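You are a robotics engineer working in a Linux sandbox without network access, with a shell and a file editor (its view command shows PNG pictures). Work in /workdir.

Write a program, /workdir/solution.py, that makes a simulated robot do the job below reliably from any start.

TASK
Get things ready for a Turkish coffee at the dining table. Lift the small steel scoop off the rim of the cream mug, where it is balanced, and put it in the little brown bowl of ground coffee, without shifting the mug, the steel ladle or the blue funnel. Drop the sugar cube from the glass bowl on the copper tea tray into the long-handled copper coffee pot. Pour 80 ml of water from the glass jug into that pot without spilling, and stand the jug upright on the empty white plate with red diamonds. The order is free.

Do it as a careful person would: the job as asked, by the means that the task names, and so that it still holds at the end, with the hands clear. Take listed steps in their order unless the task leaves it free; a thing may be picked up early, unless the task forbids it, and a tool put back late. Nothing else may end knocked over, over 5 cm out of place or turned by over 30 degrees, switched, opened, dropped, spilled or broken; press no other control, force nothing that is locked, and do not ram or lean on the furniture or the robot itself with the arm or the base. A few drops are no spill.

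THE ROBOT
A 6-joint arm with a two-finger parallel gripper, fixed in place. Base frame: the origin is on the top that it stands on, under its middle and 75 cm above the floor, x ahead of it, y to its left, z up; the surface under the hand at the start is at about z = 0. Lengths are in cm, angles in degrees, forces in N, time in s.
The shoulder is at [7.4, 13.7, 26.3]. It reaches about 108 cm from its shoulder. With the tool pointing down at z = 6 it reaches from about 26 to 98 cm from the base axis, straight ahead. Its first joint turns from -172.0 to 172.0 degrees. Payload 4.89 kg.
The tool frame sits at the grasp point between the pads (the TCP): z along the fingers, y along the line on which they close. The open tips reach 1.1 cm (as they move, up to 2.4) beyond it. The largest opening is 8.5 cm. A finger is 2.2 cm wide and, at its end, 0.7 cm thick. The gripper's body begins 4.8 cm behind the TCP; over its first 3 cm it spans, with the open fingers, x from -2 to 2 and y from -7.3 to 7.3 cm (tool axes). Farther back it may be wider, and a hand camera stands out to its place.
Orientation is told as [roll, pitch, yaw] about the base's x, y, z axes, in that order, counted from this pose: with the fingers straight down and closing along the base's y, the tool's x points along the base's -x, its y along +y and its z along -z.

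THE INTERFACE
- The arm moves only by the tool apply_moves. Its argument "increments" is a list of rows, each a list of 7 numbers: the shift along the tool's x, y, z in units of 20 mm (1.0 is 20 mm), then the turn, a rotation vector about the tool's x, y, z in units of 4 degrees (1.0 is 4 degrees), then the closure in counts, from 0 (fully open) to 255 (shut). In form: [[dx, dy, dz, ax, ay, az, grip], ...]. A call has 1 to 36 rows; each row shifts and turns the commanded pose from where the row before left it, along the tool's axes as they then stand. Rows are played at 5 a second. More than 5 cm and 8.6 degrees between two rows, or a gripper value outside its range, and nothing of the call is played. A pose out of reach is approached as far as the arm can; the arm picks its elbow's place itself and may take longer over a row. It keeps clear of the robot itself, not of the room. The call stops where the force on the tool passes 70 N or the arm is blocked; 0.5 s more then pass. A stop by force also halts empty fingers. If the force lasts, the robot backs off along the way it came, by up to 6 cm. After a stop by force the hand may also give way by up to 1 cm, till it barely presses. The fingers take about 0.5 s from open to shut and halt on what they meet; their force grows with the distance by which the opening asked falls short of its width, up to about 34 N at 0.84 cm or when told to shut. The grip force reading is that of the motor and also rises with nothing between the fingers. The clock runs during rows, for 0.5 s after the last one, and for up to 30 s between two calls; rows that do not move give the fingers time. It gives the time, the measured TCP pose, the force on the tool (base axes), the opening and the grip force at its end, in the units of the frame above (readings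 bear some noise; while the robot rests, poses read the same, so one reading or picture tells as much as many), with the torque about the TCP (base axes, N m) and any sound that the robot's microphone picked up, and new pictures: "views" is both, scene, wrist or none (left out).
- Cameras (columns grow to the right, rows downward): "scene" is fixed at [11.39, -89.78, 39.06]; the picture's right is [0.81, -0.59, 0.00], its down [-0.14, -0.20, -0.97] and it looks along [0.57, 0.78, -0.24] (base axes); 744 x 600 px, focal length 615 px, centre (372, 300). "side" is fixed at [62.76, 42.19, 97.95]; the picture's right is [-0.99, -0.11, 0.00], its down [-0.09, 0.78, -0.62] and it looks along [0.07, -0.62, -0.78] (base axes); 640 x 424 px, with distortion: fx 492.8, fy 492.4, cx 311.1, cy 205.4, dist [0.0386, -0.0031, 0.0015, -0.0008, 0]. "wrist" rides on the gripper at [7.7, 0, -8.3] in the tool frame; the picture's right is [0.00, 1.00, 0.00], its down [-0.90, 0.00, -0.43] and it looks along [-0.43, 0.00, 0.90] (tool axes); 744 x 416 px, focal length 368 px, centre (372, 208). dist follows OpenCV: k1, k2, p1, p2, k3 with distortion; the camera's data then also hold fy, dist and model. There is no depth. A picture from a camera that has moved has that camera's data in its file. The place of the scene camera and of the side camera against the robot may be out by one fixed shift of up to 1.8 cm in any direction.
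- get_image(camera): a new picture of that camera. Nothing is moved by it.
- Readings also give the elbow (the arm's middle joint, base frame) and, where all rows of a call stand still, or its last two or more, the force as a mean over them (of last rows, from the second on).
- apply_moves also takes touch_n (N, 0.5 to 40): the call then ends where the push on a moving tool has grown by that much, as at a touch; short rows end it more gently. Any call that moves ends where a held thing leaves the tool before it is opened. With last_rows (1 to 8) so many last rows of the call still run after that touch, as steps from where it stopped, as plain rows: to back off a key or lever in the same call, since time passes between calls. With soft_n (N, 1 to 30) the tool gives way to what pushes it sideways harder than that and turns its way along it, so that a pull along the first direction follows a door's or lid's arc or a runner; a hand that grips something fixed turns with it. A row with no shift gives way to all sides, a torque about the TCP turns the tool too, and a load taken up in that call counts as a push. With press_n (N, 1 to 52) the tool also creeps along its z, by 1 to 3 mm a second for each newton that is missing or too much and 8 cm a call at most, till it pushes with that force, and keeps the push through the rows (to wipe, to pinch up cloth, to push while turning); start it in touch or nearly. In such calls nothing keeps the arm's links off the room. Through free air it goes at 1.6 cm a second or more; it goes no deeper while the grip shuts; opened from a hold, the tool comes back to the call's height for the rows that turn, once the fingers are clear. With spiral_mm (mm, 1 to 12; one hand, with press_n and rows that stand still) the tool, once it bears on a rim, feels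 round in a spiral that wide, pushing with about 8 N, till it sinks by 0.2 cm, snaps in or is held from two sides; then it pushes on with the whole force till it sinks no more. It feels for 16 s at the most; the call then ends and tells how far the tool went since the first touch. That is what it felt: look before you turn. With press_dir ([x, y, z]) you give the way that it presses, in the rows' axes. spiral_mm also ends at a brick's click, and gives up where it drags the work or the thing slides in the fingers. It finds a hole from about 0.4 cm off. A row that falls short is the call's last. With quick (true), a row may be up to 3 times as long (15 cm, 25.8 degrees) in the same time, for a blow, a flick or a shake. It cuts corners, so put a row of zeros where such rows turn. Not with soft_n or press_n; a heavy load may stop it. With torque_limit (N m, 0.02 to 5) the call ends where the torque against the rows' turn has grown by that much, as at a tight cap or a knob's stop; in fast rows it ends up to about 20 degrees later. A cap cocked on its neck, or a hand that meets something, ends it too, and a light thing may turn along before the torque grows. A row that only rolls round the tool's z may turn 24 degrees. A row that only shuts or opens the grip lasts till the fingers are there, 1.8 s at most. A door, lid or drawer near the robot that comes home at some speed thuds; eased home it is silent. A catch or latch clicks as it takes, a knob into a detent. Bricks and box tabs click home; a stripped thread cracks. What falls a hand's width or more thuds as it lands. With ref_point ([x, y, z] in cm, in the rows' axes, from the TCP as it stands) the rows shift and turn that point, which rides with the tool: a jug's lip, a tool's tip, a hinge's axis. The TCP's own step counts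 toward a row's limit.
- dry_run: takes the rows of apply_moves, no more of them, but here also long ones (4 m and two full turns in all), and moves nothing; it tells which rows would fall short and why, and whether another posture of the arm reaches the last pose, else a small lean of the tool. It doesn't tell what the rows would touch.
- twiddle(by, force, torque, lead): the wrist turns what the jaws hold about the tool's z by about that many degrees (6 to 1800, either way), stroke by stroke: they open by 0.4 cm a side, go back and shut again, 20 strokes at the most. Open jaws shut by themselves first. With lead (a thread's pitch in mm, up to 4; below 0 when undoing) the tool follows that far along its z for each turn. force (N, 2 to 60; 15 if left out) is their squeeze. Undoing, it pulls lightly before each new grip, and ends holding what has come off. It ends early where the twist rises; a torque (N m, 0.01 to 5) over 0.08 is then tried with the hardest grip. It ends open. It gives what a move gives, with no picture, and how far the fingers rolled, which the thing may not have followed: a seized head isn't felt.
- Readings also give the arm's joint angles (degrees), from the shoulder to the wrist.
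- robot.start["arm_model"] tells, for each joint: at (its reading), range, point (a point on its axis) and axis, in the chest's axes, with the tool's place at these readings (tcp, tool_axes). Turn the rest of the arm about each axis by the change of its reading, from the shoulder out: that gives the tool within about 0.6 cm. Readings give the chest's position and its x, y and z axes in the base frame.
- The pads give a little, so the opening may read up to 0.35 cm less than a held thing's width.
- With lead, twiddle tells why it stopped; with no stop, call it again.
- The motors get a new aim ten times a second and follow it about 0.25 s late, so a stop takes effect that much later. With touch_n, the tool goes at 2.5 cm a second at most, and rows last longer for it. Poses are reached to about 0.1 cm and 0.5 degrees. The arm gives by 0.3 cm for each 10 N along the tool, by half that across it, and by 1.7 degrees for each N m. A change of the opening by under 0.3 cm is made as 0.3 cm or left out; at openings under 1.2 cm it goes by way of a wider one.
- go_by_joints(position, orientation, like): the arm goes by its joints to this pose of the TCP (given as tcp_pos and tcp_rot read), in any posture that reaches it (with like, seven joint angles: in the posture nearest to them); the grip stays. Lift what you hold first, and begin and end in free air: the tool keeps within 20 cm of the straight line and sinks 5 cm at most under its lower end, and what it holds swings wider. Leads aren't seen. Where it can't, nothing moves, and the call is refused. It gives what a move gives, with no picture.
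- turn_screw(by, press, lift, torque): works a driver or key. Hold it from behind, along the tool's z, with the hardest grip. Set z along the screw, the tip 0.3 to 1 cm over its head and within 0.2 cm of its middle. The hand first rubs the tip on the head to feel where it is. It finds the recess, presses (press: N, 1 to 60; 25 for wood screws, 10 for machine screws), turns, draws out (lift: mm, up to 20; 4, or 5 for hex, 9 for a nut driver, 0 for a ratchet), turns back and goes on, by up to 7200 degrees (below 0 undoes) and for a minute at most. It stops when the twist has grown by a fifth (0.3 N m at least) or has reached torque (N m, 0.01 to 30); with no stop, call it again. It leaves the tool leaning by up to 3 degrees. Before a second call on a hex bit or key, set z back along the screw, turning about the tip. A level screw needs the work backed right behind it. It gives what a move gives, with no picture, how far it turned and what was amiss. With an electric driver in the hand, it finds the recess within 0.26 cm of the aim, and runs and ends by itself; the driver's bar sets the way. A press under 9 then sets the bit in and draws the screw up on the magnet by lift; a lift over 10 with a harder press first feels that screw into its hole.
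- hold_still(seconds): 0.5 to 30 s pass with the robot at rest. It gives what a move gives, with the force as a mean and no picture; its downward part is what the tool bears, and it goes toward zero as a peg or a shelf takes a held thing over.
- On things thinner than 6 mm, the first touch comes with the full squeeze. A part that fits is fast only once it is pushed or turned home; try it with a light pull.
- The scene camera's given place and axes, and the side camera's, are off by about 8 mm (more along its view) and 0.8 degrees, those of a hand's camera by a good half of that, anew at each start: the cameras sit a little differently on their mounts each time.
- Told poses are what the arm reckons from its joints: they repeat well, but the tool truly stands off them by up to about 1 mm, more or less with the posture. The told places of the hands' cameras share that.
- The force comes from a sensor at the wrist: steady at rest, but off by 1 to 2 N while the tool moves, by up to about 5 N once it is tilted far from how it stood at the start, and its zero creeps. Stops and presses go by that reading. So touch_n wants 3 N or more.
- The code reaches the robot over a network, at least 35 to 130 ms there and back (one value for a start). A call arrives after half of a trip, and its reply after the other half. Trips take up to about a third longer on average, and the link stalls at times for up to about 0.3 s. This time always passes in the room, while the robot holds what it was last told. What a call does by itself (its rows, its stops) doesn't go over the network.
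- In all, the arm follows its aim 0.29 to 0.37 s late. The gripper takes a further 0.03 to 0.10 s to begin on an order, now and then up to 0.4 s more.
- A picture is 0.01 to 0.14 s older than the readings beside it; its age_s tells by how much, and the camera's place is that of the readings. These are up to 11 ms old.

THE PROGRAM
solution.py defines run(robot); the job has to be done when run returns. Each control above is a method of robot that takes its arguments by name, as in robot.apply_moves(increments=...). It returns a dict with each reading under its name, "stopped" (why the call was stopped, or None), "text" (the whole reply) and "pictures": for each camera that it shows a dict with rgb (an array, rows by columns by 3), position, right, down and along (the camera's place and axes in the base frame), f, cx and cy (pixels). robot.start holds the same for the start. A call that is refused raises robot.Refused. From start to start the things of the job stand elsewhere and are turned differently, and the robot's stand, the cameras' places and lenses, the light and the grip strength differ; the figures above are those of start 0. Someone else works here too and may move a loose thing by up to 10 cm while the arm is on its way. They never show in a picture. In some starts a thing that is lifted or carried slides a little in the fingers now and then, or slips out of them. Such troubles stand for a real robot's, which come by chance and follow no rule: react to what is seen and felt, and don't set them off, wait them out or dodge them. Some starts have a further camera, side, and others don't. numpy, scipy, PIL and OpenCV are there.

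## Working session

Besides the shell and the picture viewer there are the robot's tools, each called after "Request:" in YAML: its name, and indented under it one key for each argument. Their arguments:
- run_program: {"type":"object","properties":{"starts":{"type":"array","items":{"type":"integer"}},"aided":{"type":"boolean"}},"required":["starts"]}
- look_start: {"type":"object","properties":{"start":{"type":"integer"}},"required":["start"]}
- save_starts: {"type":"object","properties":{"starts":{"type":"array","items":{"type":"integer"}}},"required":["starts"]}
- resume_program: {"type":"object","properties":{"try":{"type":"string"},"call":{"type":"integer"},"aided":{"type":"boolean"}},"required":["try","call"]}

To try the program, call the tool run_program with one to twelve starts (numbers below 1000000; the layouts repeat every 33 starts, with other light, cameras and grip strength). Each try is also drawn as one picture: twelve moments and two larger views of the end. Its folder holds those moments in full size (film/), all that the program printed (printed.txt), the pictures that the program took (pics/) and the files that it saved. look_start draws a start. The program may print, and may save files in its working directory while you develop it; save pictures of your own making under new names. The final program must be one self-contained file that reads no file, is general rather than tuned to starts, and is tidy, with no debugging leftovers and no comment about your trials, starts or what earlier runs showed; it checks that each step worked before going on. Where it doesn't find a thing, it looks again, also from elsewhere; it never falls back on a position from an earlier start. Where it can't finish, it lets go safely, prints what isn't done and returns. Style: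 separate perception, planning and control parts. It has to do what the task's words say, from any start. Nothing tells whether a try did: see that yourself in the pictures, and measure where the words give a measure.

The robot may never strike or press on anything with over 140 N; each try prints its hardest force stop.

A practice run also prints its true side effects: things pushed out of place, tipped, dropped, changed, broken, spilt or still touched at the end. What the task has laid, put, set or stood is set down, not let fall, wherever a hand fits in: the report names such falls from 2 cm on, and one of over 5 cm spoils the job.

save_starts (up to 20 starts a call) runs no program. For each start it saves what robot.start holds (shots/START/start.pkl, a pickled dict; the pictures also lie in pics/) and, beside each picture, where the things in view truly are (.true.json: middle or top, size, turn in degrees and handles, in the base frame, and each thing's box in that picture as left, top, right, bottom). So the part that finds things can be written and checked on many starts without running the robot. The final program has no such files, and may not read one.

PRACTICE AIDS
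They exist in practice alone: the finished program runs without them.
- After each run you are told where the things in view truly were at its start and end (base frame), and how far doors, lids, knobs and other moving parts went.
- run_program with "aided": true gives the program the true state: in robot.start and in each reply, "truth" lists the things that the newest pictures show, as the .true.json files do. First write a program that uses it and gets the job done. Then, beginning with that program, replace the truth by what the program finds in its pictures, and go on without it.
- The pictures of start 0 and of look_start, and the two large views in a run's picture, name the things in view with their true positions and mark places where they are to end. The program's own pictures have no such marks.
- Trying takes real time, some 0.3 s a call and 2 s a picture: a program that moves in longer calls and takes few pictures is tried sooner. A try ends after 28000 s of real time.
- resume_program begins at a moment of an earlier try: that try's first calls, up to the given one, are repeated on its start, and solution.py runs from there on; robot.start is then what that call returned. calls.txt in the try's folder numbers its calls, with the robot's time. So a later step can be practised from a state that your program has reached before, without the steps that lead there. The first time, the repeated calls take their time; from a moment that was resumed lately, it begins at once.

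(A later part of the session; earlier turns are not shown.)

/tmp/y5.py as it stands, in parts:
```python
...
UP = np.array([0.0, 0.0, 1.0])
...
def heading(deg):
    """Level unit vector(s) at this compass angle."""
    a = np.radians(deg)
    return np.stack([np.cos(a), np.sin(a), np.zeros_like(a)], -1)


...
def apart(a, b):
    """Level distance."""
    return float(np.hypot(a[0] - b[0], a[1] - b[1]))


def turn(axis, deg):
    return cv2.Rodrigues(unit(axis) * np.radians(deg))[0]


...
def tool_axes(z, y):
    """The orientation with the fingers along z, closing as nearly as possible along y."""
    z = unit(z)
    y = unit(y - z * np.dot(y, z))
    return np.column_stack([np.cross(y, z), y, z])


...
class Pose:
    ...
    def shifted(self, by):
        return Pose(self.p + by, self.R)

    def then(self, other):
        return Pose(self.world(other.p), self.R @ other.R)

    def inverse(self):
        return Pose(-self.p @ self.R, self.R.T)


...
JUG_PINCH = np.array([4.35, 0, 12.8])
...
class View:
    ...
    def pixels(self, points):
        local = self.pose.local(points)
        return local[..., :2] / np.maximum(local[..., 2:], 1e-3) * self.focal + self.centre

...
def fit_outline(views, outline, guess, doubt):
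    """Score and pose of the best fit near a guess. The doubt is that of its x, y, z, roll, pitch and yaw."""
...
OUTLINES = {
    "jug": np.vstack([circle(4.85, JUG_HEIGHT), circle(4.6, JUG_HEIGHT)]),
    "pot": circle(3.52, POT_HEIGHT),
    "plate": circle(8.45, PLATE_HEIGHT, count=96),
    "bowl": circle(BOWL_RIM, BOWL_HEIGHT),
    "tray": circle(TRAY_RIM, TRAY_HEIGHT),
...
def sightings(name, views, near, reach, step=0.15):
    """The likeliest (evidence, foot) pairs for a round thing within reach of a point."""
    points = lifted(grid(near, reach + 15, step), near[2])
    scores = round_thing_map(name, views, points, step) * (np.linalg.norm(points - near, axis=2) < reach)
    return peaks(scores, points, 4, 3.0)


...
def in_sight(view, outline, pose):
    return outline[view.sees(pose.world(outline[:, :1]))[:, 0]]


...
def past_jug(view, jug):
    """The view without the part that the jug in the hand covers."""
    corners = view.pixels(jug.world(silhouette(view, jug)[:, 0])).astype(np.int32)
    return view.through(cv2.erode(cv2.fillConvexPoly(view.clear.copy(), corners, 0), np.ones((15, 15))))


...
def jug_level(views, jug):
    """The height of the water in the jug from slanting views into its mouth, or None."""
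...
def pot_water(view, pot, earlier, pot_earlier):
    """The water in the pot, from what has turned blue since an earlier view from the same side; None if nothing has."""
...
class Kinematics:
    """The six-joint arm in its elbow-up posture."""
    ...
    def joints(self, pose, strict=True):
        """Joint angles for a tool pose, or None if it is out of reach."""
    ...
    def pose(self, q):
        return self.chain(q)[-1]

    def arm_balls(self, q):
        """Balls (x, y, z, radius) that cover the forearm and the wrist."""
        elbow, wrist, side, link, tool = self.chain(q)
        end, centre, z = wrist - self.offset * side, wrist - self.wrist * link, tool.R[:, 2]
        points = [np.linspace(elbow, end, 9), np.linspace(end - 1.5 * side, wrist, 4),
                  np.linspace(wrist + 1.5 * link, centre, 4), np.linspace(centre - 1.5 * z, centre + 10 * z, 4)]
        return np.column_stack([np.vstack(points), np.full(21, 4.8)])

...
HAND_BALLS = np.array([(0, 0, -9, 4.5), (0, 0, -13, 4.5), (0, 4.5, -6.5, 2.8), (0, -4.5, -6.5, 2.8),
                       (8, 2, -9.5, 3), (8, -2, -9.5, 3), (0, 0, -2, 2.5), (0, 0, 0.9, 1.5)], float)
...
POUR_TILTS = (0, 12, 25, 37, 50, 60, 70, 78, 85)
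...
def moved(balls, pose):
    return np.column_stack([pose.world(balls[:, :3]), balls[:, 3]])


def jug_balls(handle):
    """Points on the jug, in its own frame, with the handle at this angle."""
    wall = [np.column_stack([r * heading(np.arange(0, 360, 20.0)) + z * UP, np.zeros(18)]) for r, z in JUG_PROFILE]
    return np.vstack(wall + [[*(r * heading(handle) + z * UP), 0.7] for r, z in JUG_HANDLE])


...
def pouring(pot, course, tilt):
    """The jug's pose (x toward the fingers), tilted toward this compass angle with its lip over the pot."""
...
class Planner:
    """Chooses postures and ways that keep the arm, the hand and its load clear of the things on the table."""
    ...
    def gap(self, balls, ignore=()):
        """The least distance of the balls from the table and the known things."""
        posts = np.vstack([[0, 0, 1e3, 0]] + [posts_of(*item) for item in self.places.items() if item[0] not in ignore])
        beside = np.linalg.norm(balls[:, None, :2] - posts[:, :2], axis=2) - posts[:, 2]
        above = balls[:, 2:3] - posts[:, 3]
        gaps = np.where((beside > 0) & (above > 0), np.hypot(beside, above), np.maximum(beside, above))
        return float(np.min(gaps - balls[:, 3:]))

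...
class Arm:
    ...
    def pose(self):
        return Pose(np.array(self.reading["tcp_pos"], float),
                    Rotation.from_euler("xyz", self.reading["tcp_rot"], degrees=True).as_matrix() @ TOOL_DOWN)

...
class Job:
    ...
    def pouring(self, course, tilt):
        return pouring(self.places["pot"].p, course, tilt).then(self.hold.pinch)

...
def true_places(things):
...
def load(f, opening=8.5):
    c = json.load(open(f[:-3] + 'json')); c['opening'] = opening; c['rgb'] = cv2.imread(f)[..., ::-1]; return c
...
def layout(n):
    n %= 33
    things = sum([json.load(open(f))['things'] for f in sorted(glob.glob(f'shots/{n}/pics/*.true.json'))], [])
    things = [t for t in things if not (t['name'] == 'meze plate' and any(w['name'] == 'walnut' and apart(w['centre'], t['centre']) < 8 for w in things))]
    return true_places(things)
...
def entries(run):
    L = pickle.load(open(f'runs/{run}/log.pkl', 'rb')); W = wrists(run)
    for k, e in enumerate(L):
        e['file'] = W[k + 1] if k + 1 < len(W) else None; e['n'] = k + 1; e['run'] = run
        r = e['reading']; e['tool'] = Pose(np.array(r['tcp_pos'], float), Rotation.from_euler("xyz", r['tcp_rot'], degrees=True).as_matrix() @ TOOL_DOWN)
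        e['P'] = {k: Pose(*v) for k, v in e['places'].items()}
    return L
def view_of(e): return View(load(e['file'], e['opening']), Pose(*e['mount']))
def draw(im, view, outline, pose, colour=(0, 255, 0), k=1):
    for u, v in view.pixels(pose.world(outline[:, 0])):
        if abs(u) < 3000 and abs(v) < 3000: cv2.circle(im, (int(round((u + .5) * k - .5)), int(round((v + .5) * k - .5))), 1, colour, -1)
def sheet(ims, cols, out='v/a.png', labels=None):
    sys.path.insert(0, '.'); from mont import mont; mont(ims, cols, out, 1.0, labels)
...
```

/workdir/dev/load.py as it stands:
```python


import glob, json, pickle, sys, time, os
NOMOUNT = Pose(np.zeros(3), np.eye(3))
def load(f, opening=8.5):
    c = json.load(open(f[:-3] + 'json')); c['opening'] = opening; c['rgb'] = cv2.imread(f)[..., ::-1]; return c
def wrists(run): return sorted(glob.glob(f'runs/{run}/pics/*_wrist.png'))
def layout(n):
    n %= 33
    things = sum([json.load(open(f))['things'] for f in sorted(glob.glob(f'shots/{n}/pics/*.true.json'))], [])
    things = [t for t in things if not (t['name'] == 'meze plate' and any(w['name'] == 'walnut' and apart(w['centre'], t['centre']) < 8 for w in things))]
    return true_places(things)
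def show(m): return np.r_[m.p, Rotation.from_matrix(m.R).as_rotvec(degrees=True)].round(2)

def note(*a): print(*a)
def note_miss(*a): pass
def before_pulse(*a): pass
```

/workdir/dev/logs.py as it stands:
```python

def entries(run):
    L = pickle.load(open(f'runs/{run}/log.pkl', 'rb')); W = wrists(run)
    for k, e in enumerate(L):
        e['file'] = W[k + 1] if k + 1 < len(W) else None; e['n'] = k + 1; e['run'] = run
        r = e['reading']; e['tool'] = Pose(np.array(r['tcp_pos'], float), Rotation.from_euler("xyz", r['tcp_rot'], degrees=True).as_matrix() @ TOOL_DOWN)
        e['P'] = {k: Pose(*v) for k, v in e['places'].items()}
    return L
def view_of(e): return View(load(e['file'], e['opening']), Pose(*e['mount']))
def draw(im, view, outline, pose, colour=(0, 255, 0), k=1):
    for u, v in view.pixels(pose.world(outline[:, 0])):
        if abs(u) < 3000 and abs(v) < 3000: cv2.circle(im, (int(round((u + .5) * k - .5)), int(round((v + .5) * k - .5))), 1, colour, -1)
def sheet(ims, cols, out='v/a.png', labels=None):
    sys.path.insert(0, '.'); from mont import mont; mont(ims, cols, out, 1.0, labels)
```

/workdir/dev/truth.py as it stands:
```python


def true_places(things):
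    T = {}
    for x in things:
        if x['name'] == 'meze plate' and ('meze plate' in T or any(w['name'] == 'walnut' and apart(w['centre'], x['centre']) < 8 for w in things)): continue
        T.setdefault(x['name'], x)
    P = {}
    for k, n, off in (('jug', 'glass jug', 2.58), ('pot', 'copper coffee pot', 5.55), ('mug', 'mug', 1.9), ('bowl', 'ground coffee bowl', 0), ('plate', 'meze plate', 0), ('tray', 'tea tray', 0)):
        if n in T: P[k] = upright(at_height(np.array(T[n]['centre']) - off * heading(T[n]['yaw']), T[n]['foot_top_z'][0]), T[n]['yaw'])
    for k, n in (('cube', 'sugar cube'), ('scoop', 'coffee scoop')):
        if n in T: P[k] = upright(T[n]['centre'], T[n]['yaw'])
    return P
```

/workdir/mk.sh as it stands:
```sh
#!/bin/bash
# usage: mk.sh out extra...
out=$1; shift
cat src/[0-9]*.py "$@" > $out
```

View /workdir/v/a.png

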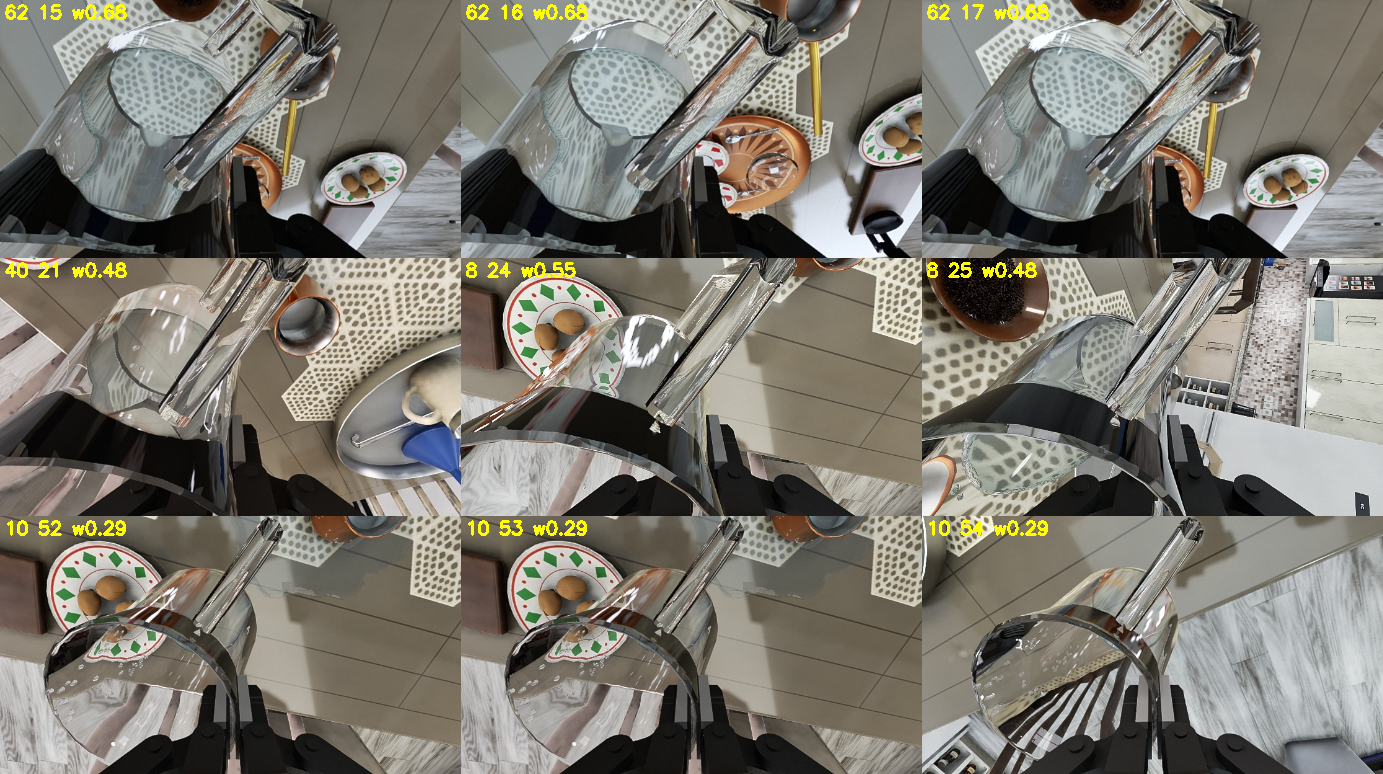

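```bash
cd /workdir; cat > /tmp/x5.py <<'E'
for s in [12,38]:
    L=entries(f'018_start{s}'); e=next(e for e in L if 'reach' in e['tag'])
    kin=Kinematics(pickle.load(open(f'shots/{s%33}/start.pkl','rb'))); pl=Planner(kin,e['P']); pot=e['P']['pot'].p
    V=[view_of(x) for x in L[:5]]; print(s,[(round(a,2),p[:2].round(1)) for a,p in sightings('mug',V,np.array([62,0,0.]),70,0.25)], layout(s)['mug'].p)
    for side in (1,):
        R = turn([0, 1, 0], -1) @ tool_axes(-UP, np.array([side, 0, 0.0])); pinch = Pose(JUG_PINCH - 0.5 * (UP + R[:, 2]), R); shape=jug_balls(-54*side)
        for course in range(0,360,10 if s==12 else 1000):
            jugs=[pouring(pot,course,t) for t in POUR_TILTS]; T=[j.then(pinch) for j in jugs]; Q=[kin.joints(t,False) for t in T]
            reach=max(np.linalg.norm(kin.pose(q).p-t.p) for q,t in zip(Q,T)); Q=np.array(Q)
            arm=np.vstack([kin.arm_balls(q) for q in Q]); hand=np.vstack([moved(HAND_BALLS[:6],t) for t in T]); sw=np.vstack([moved(shape,j) for j in jugs])
            def worst(b,ign): 
                g={k:pl.gap(b,[n for n in pl.places if n!=k]) for k in pl.places if k not in ign}; k=min(g,key=g.get); return f"{k if g[k]<pl.gap(b,list(pl.places))-1e-6 else 'table'} {g[k]:.1f}"
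            print(course,'reach',round(reach,1),'q3',Q[:,2].min().round(),'q4',Q[:,3].min().round(),Q[:,3].max().round(),'q5',Q[:,4].min().round(),Q[:,4].max().round(),'q6',Q[:,5].min().round(),Q[:,5].max().round(),'arm',worst(arm,[]),'hand',worst(hand,['jug']),'jug',worst(sw,['jug']))
    print(kin.limits.T)
E
./mk.sh /tmp/y5.py dev/truth.py dev/load.py dev/logs.py /tmp/x5.py; python3 /tmp/y5.py
```

```text
12 [(0.56, array([ 98., -25.])), (0.53, array([101.2, -26.8])), (0.34, array([82. , -1.5])), (0.31, array([103., -36.]))] [101.  -25.9   0.4]
0 reach 16.7 q3 0.0 q4 3.0 103.0 q5 91.0 123.0 q6 -135.0 -93.0 arm mill 4.4 hand pot 3.3 jug pot -1.1
10 reach 15.0 q3 0.0 q4 3.0 102.0 q5 91.0 131.0 q6 -145.0 -94.0 arm mug 4.8 hand pot 3.3 jug pot -1.2
20 reach 12.7 q3 0.0 q4 4.0 101.0 q5 91.0 140.0 q6 -156.0 -95.0 arm mug 4.0 hand pot 3.3 jug pot -1.1
30 reach 10.0 q3 0.0 q4 5.0 100.0 q5 91.0 149.0 q6 -166.0 -97.0 arm mug 3.6 hand pot 3.3 jug pot -0.1
40 reach 6.7 q3 0.0 q4 8.0 98.0 q5 91.0 158.0 q6 -176.0 -100.0 arm mug 3.4 hand pot 3.3 jug pot 0.4
50 reach 2.4 q3 0.0 q4 15.0 99.0 q5 91.0 167.0 q6 -180.0 177.0 arm mug 3.4 hand pot 3.3 jug pot 1.4
60 reach 0.0 q3 42.0 q4 77.0 118.0 q5 91.0 175.0 q6 -178.0 177.0 arm mug 3.6 hand pot 3.3 jug pot 1.4
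70 reach 0.0 q3 36.0 q4 92.0 182.0 q5 91.0 172.0 q6 119.0 159.0 arm pot 1.1 hand pot 3.3 jug pot 1.4
80 reach 0.0 q3 30.0 q4 89.0 201.0 q5 91.0 162.0 q6 102.0 147.0 arm pot 0.9 hand pot 3.3 jug pot 1.4
90 reach 0.0 q3 22.0 q4 85.0 210.0 q5 91.0 151.0 q6 97.0 137.0 arm pot 0.8 hand pot 3.3 jug pot 1.4
100 reach 0.0 q3 12.0 q4 80.0 217.0 q5 91.0 140.0 q6 95.0 127.0 arm tray -0.8 hand pot 3.3 jug pot 1.4
110 reach 0.5 q3 0.0 q4 74.0 223.0 q5 90.0 128.0 q6 93.0 118.0 arm tray -3.5 hand pot 3.3 jug pot 1.4
120 reach 1.2 q3 0.0 q4 74.0 227.0 q5 90.0 115.0 q6 92.0 108.0 arm tray -4.6 hand pot 3.3 jug pot 1.4
130 reach 1.7 q3 0.0 q4 75.0 229.0 q5 90.0 102.0 q6 91.0 99.0 arm tray -4.6 hand pot 3.1 jug pot 1.4
140 reach 2.0 q3 0.0 q4 75.0 231.0 q5 89.0 90.0 q6 90.0 90.0 arm tray -4.6 hand pot 3.0 jug pot 1.4
150 reach 2.1 q3 0.0 q4 75.0 231.0 q5 76.0 90.0 q6 80.0 89.0 arm tray -6.1 hand pot 2.9 jug pot 1.4
160 reach 2.0 q3 0.0 q4 75.0 230.0 q5 63.0 90.0 q6 71.0 88.0 arm tray -6.1 hand pot 2.8 jug pot 1.4
170 reach 1.6 q3 0.0 q4 74.0 228.0 q5 51.0 90.0 q6 62.0 87.0 arm tray -6.1 hand pot 2.8 jug pot 1.4
180 reach 1.1 q3 0.0 q4 74.0 225.0 q5 39.0 89.0 q6 52.0 85.0 arm tray -5.1 hand pot 2.7 jug pot 1.4
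190 reach 0.3 q3 0.0 q4 74.0 219.0 q5 27.0 89.0 q6 42.0 82.0 arm tray -2.8 hand pot 2.8 jug pot 1.4
200 reach 0.0 q3 15.0 q4 81.0 210.0 q5 17.0 89.0 q6 32.0 76.0 arm tray -1.4 hand pot 2.8 jug mug 0.9
210 reach 0.0 q3 24.0 q4 86.0 189.0 q5 7.0 89.0 q6 20.0 55.0 arm tray -1.2 hand pot 2.9 jug mug -0.1
220 reach 0.0 q3 31.0 q4 73.0 121.0 q5 6.0 89.0 q6 -48.0 15.0 arm pot 6.2 hand pot 3.0 jug mug 0.2
230 reach 0.0 q3 32.0 q4 30.0 102.0 q5 15.0 89.0 q6 -74.0 5.0 arm pot 6.9 hand pot 3.2 jug mug -0.1
240 reach 1.2 q3 0.0 q4 7.0 94.0 q5 24.0 89.0 q6 -81.0 -5.0 arm mill 1.9 hand pot 3.3 jug mug 0.4
250 reach 4.9 q3 0.0 q4 5.0 96.0 q5 32.0 89.0 q6 -84.0 -15.0 arm mill 1.9 hand pot 3.3 jug pot 1.4
260 reach 8.1 q3 0.0 q4 4.0 98.0 q5 41.0 89.0 q6 -85.0 -25.0 arm mill 1.8 hand pot 3.3 jug pot 1.4
270 reach 11.0 q3 0.0 q4 3.0 100.0 q5 50.0 89.0 q6 -87.0 -36.0 arm mill 1.8 hand pot 3.3 jug pot 1.4
280 reach 13.5 q3 0.0 q4 2.0 101.0 q5 58.0 89.0 q6 -87.0 -46.0 arm mill 1.8 hand pot 3.3 jug pot 1.4
290 reach 15.6 q3 0.0 q4 2.0 102.0 q5 66.0 89.0 q6 -88.0 -57.0 arm mill 1.8 hand pot 3.3 jug pot 1.4
300 reach 17.2 q3 0.0 q4 2.0 103.0 q5 74.0 90.0 q6 -89.0 -68.0 arm mill 1.9 hand pot 3.3 jug pot 1.4
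310 reach 18.3 q3 0.0 q4 2.0 103.0 q5 82.0 90.0 q6 -89.0 -79.0 arm mill 2.1 hand pot 3.3 jug tray 0.8
320 reach 19.0 q3 0.0 q4 2.0 104.0 q5 90.0 90.0 q6 -91.0 -90.0 arm mill 2.4 hand pot 3.3 jug tray -0.1
330 reach 19.2 q3 0.0 q4 2.0 104.0 q5 90.0 98.0 q6 -102.0 -91.0 arm mill 2.8 hand pot 3.3 jug pot -0.3
340 reach 18.9 q3 0.0 q4 2.0 104.0 q5 90.0 107.0 q6 -113.0 -91.0 arm mill 3.3 hand pot 3.3 jug pot -1.1
350 reach 18.0 q3 0.0 q4 2.0 104.0 q5 91.0 115.0 q6 -124.0 -92.0 arm mill 3.8 hand pot 3.3 jug pot -1.2
[[-166.  -91.   12.  -62.   15. -171.]
 [ 166.  108.  160.  269.  165.  171.]]
38 [(0.6, array([ 99.5, -27.5])), (0.58, array([ 96.5, -27.5])), (0.33, array([108. , -16.2])), (0.31, array([83. ,  8.5]))] [ 99.7674627 -27.0953717   0.4      ]
0 reach 16.6 q3 0.0 q4 3.0 103.0 q5 91.0 123.0 q6 -135.0 -93.0 arm mill 4.8 hand pot 3.3 jug pot -1.1
[[-166.  -91.   12.  -62.   15. -171.]
 [ 166.  108.  160.  269.  165.  171.]]
```

```bash
cd /workdir; cat > /tmp/x5.py <<'E'
ims=[];labs=[]
for s in [56,60,11,38]:
    L=entries(f'018_start{s}')
    first=[e for e in L if 'take_jug' in e['tag'] and 'inspect' in e['tag']][:3]
    last=[e for e in L if 'drop_cube' in e['tag'] and 'inspect' in e['tag']][:3]
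    P0=next(e for e in L if 'pot' in e['P'])['P']['pot']; P1=next(e for e in L if 'reach' in e['tag'] and 'drop_cube' in e['tag'])['P']['pot']
    print(s,[(e['n'],(view_of(e).pose.p-P0.p).round()) for e in first],[(e['n'],(view_of(e).pose.p-P1.p).round()) for e in last])
    side=lambda E,P: next(e for e in E if 7<apart(view_of(e).pose.p,P.p)<14)
    a,b=side(first,P0),side(last,P1)
    print('   water',pot_water(view_of(b),P1,view_of(a),P0))
    lv=[]
    for k,e in enumerate(L):
        if 'reach' in e['tag'] and 'take_jug' in e['tag']: lv.append(jug_level([view_of(x) for x in L[k-2:k]],e['P']['jug']))
    print('   levels',np.round(np.array(lv,float),2))
    for e,P in ((a,P0),(b,P1)):
        v=view_of(e); u=v.pixels(P.p+5*UP); ims.append(cv2.resize(cv2.getRectSubPix(cv2.imread(e['file']),(160,160),tuple(map(float,u))),None,fx=2,fy=2,interpolation=cv2.INTER_CUBIC)); labs.append(f"{s} {e['n']}")
sheet(ims,4,labels=labs)
for s in (38,10):
    print([(round(e['reading']['t']),e['opening']) for e in entries(f'018_start{s}') if e['hold'] and e['hold'][0]=='jug'])
print({s:sorted({e['opening'] for e in entries(f'018_start{s}') if e['hold'] and e['hold'][0]=='jug'}) for s in (6,8,11,12,14,40,46,56,60,62)})
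E
./mk.sh /tmp/y5.py dev/truth.py dev/load.py dev/logs.py /tmp/x5.py; python3 /tmp/y5.py; grep -h "before pulse" runs/018_start{56,60,11}/notes.txt | cut -c1-200; grep -h " level " runs/018_start{56,60,11}/notes.txt | grep onset
```

```text
56 [(9, array([ 0., -0., 31.])), (10, array([-1., 10., 31.])), (11, array([ 30., -20.,  39.]))] [(71, array([ 0., -0., 31.])), (72, array([-1., 10., 31.])), (73, array([29., 14., 42.]))]
pot level 1.544 0.169
   water 69.9418198135719
   levels [6.65 6.02 6.01 6.09 5.96 5.99]
60 [(9, array([-0.,  0., 30.])), (10, array([-2.,  9., 30.])), (11, array([ 40., -32.,  38.]))] [(69, array([-0., -0., 30.])), (70, array([-1.,  9., 30.])), (71, array([29., 13., 41.]))]
pot level 1.678 0.146
   water 76.33933675810759
   levels [8.4  7.4  7.44 7.48 7.5  7.44]
11 [(9, array([ 0., -0., 32.])), (10, array([ 6.,  9., 31.])), (11, array([ 7., 49., 40.]))] [(20, array([-1.,  0., 31.])), (21, array([ 5.,  9., 32.])), (22, array([-30.,  11.,  43.]))]
pot level 1.577 0.13
   water 71.52485334468119
   levels [6.58]
38 [(9, array([ 0., -1., 31.])), (10, array([ 5.,  8., 31.])), (11, array([ 7., 51., 39.]))] [(66, array([ -8., -24.,  31.])), (72, array([ 0., -0., 31.])), (73, array([ 3.,  9., 31.]))]
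pot level 0.982 0.009
   water None
   levels [8.33 8.33 8.32 8.3  8.34 8.33]
[(126, 0.27), (136, 0.27), (147, 0.48), (162, 0.32), (168, 0.36), (217, 0.44), (219, 0.44), (222, 0.44), (225, 0.44), (225, 0.44), (236, 0.44), (297, 0.48), (299, 0.48), (302, 0.48), (305, 0.48), (305, 0.48), (317, 0.48), (378, 0.59), (381, 0.59), (384, 0.59), (387, 0.48), (387, 0.48), (398, 0.48), (460, 0.59), (463, 0.59), (466, 0.59), (469, 0.59), (469, 0.59), (480, 0.59), (522, 0.27)]
[(116, 0.48), (126, 0.48), (138, 0.48), (148, 0.48), (160, 0.48), (171, 0.48), (183, 0.48), (194, 0.48), (206, 0.48), (217, 0.48), (225, 0.48), (231, 0.48), (282, 0.48), (294, 0.48), (305, 0.48), (316, 0.48), (327, 0.48), (339, 0.48), (350, 0.48), (362, 0.48), (367, 0.48), (374, 0.48), (428, 0.48), (444, 0.48), (451, 0.48), (502, 0.29), (502, 0.29), (516, 0.29), (568, 0.48), (584, 0.48), (590, 0.48), (640, 0.48), (645, 0.48), (651, 0.48)]
{6: [0.48], 8: [0.44, 0.48, 0.53, 0.55], 11: [0.48], 12: [0.49], 14: [0.48], 40: [0.0, 0.48], 46: [0.48], 56: [0.48], 60: [0.48, 0.56], 62: [0.68]}
109 before pulse: believed tilt 61.83 true 61 slide 0.02 0.0 tilts [61.9, 63.4, 66.9, 70.9, 72.9, 72.9, 72.9, 72.9, 72.9, 72.9, 70.4, 65.9, 61.4, 58.9] onset 68.25
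121 before pulse: believed tilt 56.1 true 55 slide -0.07 -0.1 tilts [56.4, 57.9, 61.4, 65.4, 67.4, 67.4, 67.4, 67.4, 67.4, 67.4, 64.9, 60.4, 55.9, 53.4] onset 62.76
138 before pulse: believed tilt 61.99 true 61 slide 0.3 0.4 tilts [62.1, 63.6, 67.1, 71.1, 73.1, 73.1, 73.1, 73.1, 73.1, 73.1, 70.6, 66.1, 61.6, 59.1] onset 68.5
78 level 6.652 onset 68.25
82 level 8.397 onset 62.76
87 level 6.575 onset 68.5
```

View /workdir/v/a.png

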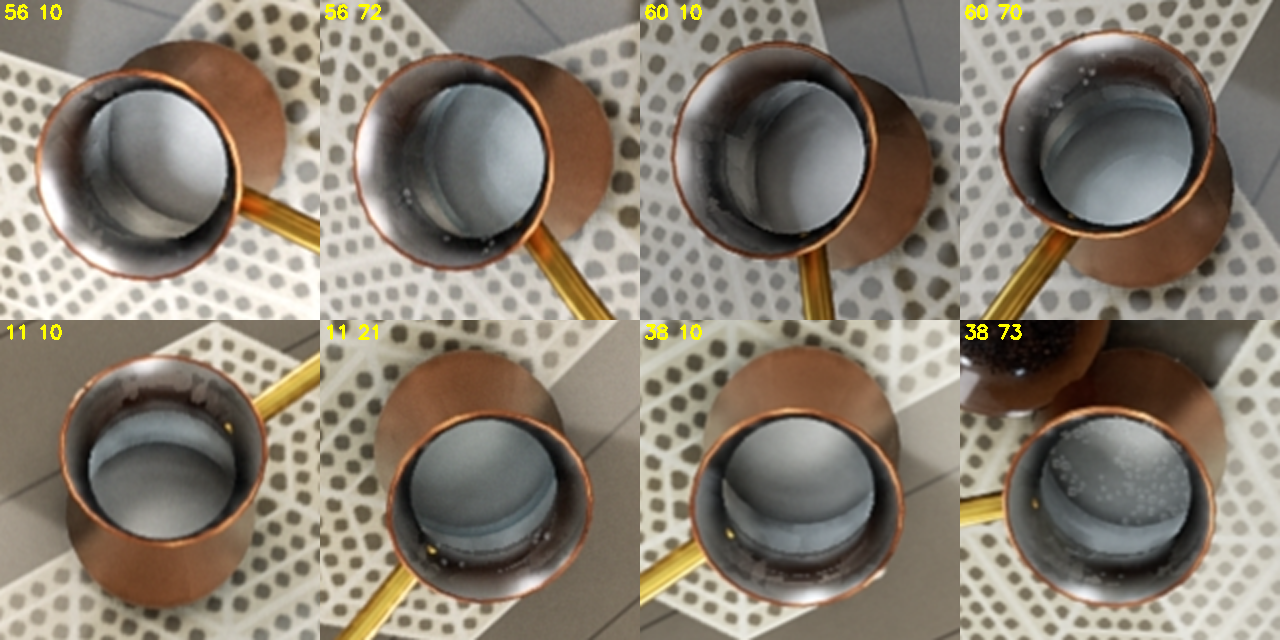

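```bash
cd /workdir; grep -H "MOVED\|SOUND" runs/01[78]*/notes.txt | cut -c1-220; grep -h "floor change\|scoop in bowl\|rests\|confirm plate\|confirm bowl\|confirm scoop" runs/018*/notes.txt | awk '{$1="";print}' | sort | cut -c1-100; grep -h "confirm jug" runs/018*/notes.txt | awk '{print $4}' | sort | tr '\n' ' '; grep -h " miss " runs/018*/notes.txt | grep -v "as much as was asked" | grep -v "tip/" | cut -c1-200
```

```text
runs/017_start13/notes.txt:503 MOVED glass jug ([20.8, 16.3, 21.7], 489.5) -> [55.8, 11.3, 8.5] tcp [31.79, -10.38, 23.48]
runs/017_start13/notes.txt:605 MOVED glass jug ([21.7, 16.2, 23.1], 563.0) -> [55.6, 11.4, 8.5] tcp [31.86, -10.5, 23.3]
runs/017_start13/notes.txt:684 MOVED glass jug ([21.6, 16.1, 23.5], 641.2) -> [55.4, 11.5, 8.5] tcp [31.86, -10.42, 23.2]
runs/017_start13/notes.txt:766 MOVED glass jug ([21.6, 16.1, 23.5], 720.6) -> [54.9, 11.6, 8.5] tcp [72.8, -42.72, 19.67]
runs/017_start16/notes.txt:219 MOVED glass jug ([37.3, 2.5, 9.5], 194.5) -> [75.8, 0.7, 8.5] tcp [38.64, 3.24, 22.51]
runs/017_start16/notes.txt:303 MOVED glass jug ([13.8, 18.7, 21.0], 257.1) -> [75.7, 0.7, 8.5] tcp [39.74, 2.79, 23.29]
runs/017_start27/notes.txt:184 MOVED glass jug ([40.0, -9.0, 21.5], 144.3) -> [74.0, -29.8, 8.5] tcp [74.45, -23.89, 28.54]
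runs/017_start27/notes.txt:290 MOVED glass jug ([42.8, -6.1, 21.6], 245.1) -> [74.1, -30.2, 8.5] tcp [71.93, -30.37, 28.53]
runs/017_start27/notes.txt:383 MOVED glass jug ([39.9, -9.1, 21.6], 344.3) -> [74.0, -30.3, 8.5] tcp [74.46, -24.23, 28.52]
runs/018_start10/notes.txt:722 MOVED sugar cube ([77.0, -42.9, 14.7], 710.2) -> [76.9, -42.1, 1.0] tcp [73.2, -45.07, 20.66]
runs/018_start38/notes.txt:162 MOVED ground coffee bowl ([80.7, -16.4, 1.5], 147.3) -> [80.1, -13.2, 1.5] tcp [79.53, -34.07, 22.74]
runs/018_start38/notes.txt:162 MOVED copper coffee pot ([71.5, -43.0, 5.3], 147.3) -> [79.6, -20.0, 5.3] tcp [79.53, -34.07, 22.74]
runs/018_start38/notes.txt:180 MOVED glass jug ([85.7, 8.5, 9.4], 168.1) -> [86.6, 9.0, 8.5] tcp [84.48, 4.04, 28.49]
runs/018_start6/notes.txt:668 MOVED glass jug ([57.9, -2.3, 17.2], 650.3) -> [58.1, -3.1, 9.7] tcp [54.96, -4.98, 28.51]
 confirm bowl 0.5 [-0.09 0.06 0. ] 0.44
 confirm bowl 0.52 [-0.05 0.09 0. ] 0.44
 confirm bowl 0.54 [0.06 0.01 0. ] 0.42
 confirm bowl 0.55 [-0.06 -0.06 0. ] 0.44
 confirm bowl 0.58 [-0.02 -0.22 0. ] 0.44
 confirm bowl 0.59 [-0.05 0.09 0. ] 0.44
 confirm bowl 0.59 [-0.11 0.03 0. ] 0.44
 confirm bowl 0.65 [-0.15 -0.13 0. ] 0.44
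 confirm bowl 0.71 [-0.12 -0.19 0. ] 0.48
 confirm plate 0.25 [ 0.18 -0.44 0. ] 0.53
 confirm plate 0.26 [-0.03 -0.48 0. ] 0.52
 confirm plate 0.27 [ 0.09 -0.63 0. ] 0.54
 confirm plate 0.29 [ 0.55 -0.51 0. ] 0.53
 confirm plate 0.35 [ 0.18 -0.57 0. ] 0.54
 confirm plate 0.35 [ 0.25 -0.67 0. ] 0.39
 confirm plate 0.35 [-0.26 -0.49 0. ] 0.53
 confirm plate 0.38 [-0.18 -0.7 0. ] 0.53
 confirm plate 0.39 [-0.05 -0.36 0. ] 0.53
 confirm plate 0.44 [-0.27 -0.81 0. ] 0.53
 confirm plate 0.46 [-0.51 0.85 0. ] 0.85
 confirm plate 0.46 [0.42 0.06 0. ] 0.54
 confirm plate 0.47 [ 0.37 -0.48 0. ] 0.5
 confirm plate 0.47 [-0.7 0.53 0. ] 0.85
 confirm plate 0.75 [-0.4 0.02 0. ] 0.91
 confirm scoop 0.5 [-0.16 0.1 0. ] 0.79
 confirm scoop 0.53 [-0.05 0.09 -0. ] 0.79
 confirm scoop 0.54 [-0.04 0.02 -0. ] 0.79
 confirm scoop 0.56 [-0.03 -0.05 0. ] 0.77
 confirm scoop 0.56 [-0.05 -0.01 0. ] 0.79
 confirm scoop 0.56 [-0.08 0.14 -0. ] 0.82
 confirm scoop 0.58 [-0.02 -0.06 0. ] 0.79
 confirm scoop 0.59 [ 0.01 0.01 -0. ] 0.78
 confirm scoop 0.59 [-0.01 0.04 0. ] 0.78
 floor change 0.56
 floor change 0.68
 floor change 0.69
 floor change 0.7
 floor change 0.73
 floor change 0.74
 floor change 0.76
 floor change 0.95
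 floor change 1.11
 rests [ 0. 0.04 -0.49]
 rests [ 0.01 -0.04 -0.36]
 rests [ 0.02 -0.02 -0.54]
 rests [ 0.02 -0.08 -0.34]
 rests [ 0.04 -0. -0.58]
 rests [ 0.06 -0. -0.56]
 rests [-0.04 -0.03 -0.26]
 rests [-0.04 0. -0.35]
 rests [-0.05 -0.02 -0.26]
 scoop in bowl 0.52 [0.78 0.82 3.54] [-0. 10. 5.]
 scoop in bowl 0.53 [-0.08 -1.03 4.06] [ 0. 15. -3.]
 scoop in bowl 0.53 [-0.29 -0.98 3.14] [ 0. 9. -3.]
 scoop in bowl 0.53 [-0.95 0.02 3.96] [ 0. 13. -3.]
 scoop in bowl 0.55 [ 0.15 -0.88 3.55] [ 0. 10. -2.]
 scoop in bowl 0.57 [-0.05 -0.93 3.02] [ 0. 7. -4.]
 scoop in bowl 0.59 [-0.03 -0.96 3.4 ] [ 0. 9. -4.]
 scoop in bowl 0.67 [-0.89 -0.36 2.79] [ 0. 5. -0.]
 scoop in bowl 0.67 [-0.96 -0. 3.39] [ 0. 9. -0.]
0.27 0.29 0.32 0.33 0.33 0.34 0.34 0.35 0.35 0.35 0.35 0.37 0.37 0.37 0.37 0.38 0.38 0.39 0.39 0.39 0.39 0.4 0.4 0.4 0.4 0.4 0.4 0.4 0.4 0.41 0.41 0.41 0.41 0.41 0.41 0.42 0.42 0.42 0.42 0.42 0.42 0.42 0.42 0.42 0.43 0.43 0.43 0.43 0.43 0.43 0.43 0.45 0.47 667 miss 0.52 1.3 None [53.16, -3.62, 21.52] e/straight/move/move_rows/play/note_miss
374 miss 0.54 0.6 None [76.9, 2.42, 20.47] e/straight/move/move_rows/play/note_miss
147 miss 0.55 1.8 None [69.93, -59.84, 26.65] eek/travel/move/move_rows/play/note_miss
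172 miss 5.03 3.8 stopped in row 7: the force on the tool passed its limit at 70 N (the readings are from after the stop); the commanded pose is now the measured one [86.05, 11.96, 17.82] r/straight/m
251 miss 0.57 0.9 None [86.76, 5.64, 20.46] e/straight/move/move_rows/play/note_miss
131 miss 22.5 67.9 stopped in row 7: the held thing left the tool; the commanded pose is now the measured one [81.7, -1.66, 24.55] eek/travel/move/move_rows/play/note_miss
332 miss 0.57 0.0 None [87.95, -0.98, 20.44] e/straight/move/move_rows/play/note_miss
293 miss 0.51 0.0 None [67.2, -11.57, 20.49] e/straight/move/move_rows/play/note_miss
494 miss 0.7 0.0 None [95.06, -1.79, 21.58] e/straight/move/move_rows/play/note_miss
169 miss 0.5 1.2 None [76.82, -32.2, 20.53] e/straight/move/move_rows/play/note_miss
371 miss 0.53 0.0 None [71.33, -28.4, 20.49] e/straight/move/move_rows/play/note_miss
455 miss 0.53 0.9 None [76.81, -32.43, 20.52] e/straight/move/move_rows/play/note_miss
510 miss 0.59 0.1 None [93.88, 1.33, 21.18] e/straight/move/move_rows/play/note_miss
```

```bash
cd /workdir; cat > /tmp/x5.py <<'E'
import collections
R=collections.defaultdict(lambda:([],[])); rng=np.random.default_rng(1); ims=[]
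def score(name,view,pose):
    outline = in_sight(view, OUTLINES[name], pose)
    if len(outline) < 0.15 * len(OUTLINES[name]): return 0,pose
    s,f=fit_outline([view], outline, pose, [0.2, 0.2, 0, 0, 0, 1.5 if name in ("cube", "scoop") else 0])
    return (s if apart(f.p,pose.p)<0.8 else 0),f
for s in eval(sys.argv[1]):
    seen=set()
    for e in entries(f'018_start{s}'):
        if 'sight' not in e['tag']: continue
        t=e['tag']; held=e['hold'] and e['hold'][0]
        name={'jug':'plate','cube':'pot','scoop':'bowl'}[held] if held else 'jug' if 'take_jug' in t else 'cube' if 'cube' in t else 'scoop'
        if name in seen: continue
        seen.add(name); v=view_of(e); P=e['P'][name]
        if name=='plate':
            v=past_jug(v,e['tool'].then(Pose(*e['hold'][1:3]).inverse())); T=true_places(e['truth']).get('plate') or layout(s)['plate']; sc,f=score(name,v,T); print(s,'plate',round(sc,2),(f.p-T.p).round(2),'survey err',(P.p-T.p).round(2))
            im=cv2.imread(e['file']); draw(im,v,in_sight(v,OUTLINES[name],T),T); ims.append(cv2.resize(im,None,fx=.8,fy=.8))
        R[name][0].append(score(name,v,P)[0])
        for k in range(8): R[name][1].append(score(name,v,P.shifted(rng.uniform(2,10)*heading(rng.uniform(0,360))))[0])
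for k,(a,b) in R.items(): print(k,np.sort(a).round(2),np.sort(b)[-5:].round(2))
if 6 in eval(sys.argv[1]): sheet(ims[:4],2)
E
./mk.sh /tmp/y5.py dev/truth.py dev/load.py dev/logs.py /tmp/x5.py; (python3 /tmp/y5.py "[6,8,10,11,12,14]" > /tmp/o1 & python3 /tmp/y5.py "[38,40,46,56,60,62]" > /tmp/o2; wait); cat /tmp/o1 /tmp/o2
```

```text
6 plate 0.44 [-0.49 -0.39  0.  ] survey err [-0.25  0.43  0.  ]
8 plate 0.3 [-0.03 -0.51  0.  ] survey err [0.04 0.45 0.  ]
10 plate 0.25 [ 0.05 -0.58  0.  ] survey err [-0.01 -0.13  0.  ]
11 plate 0.39 [ 0.01 -0.78  0.  ] survey err [-0.26 -0.1   0.  ]
14 plate 0 [-0.1  -0.85  0.  ] survey err [ 0.24 -0.35  0.  ]
jug [0.29 0.37 0.39 0.39 0.41 0.42] [0.17 0.18 0.22 0.22 0.3 ]
plate [0.   0.25 0.35 0.35 0.39] [0.09 0.1  0.18 0.2  0.32]
cube [0.72 0.72 0.74 0.77 0.78] [0.26 0.27 0.27 0.29 0.3 ]
pot [0.41 0.46 0.49 0.53 0.53] [0.12 0.12 0.13 0.19 0.22]
scoop [0.5  0.53 0.56 0.58 0.59] [0.27 0.36 0.41 0.52 0.59]
bowl [0.52 0.55 0.58 0.59 0.65] [0.19 0.19 0.23 0.27 0.28]
38 plate 0.44 [-0.19 -0.78  0.  ] survey err [-0.36 -0.29  0.  ]
46 plate 0 [-0.09 -0.89  0.  ] survey err [-0.14 -0.31  0.  ]
56 plate 0 [ 0.53 -0.68  0.  ] survey err [ 0.24 -0.26  0.  ]
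60 plate 0.28 [-0.04  0.51  0.  ] survey err [-0.45 -0.3   0.  ]
jug [0.27 0.33 0.34 0.42 0.42 0.45] [0.18 0.18 0.19 0.2  0.24]
plate [0.26 0.35 0.44 0.46] [0.07 0.1  0.13 0.14 0.15]
cube [0.72 0.72 0.75 0.75] [0.24 0.27 0.28 0.29 0.31]
pot [0.43 0.53 0.57 0.58] [0.17 0.18 0.19 0.21 0.24]
scoop [0.54 0.56 0.56 0.59] [0.2  0.24 0.26 0.32 0.43]
bowl [0.5  0.54 0.59 0.71] [0.15 0.15 0.16 0.16 0.2 ]
```

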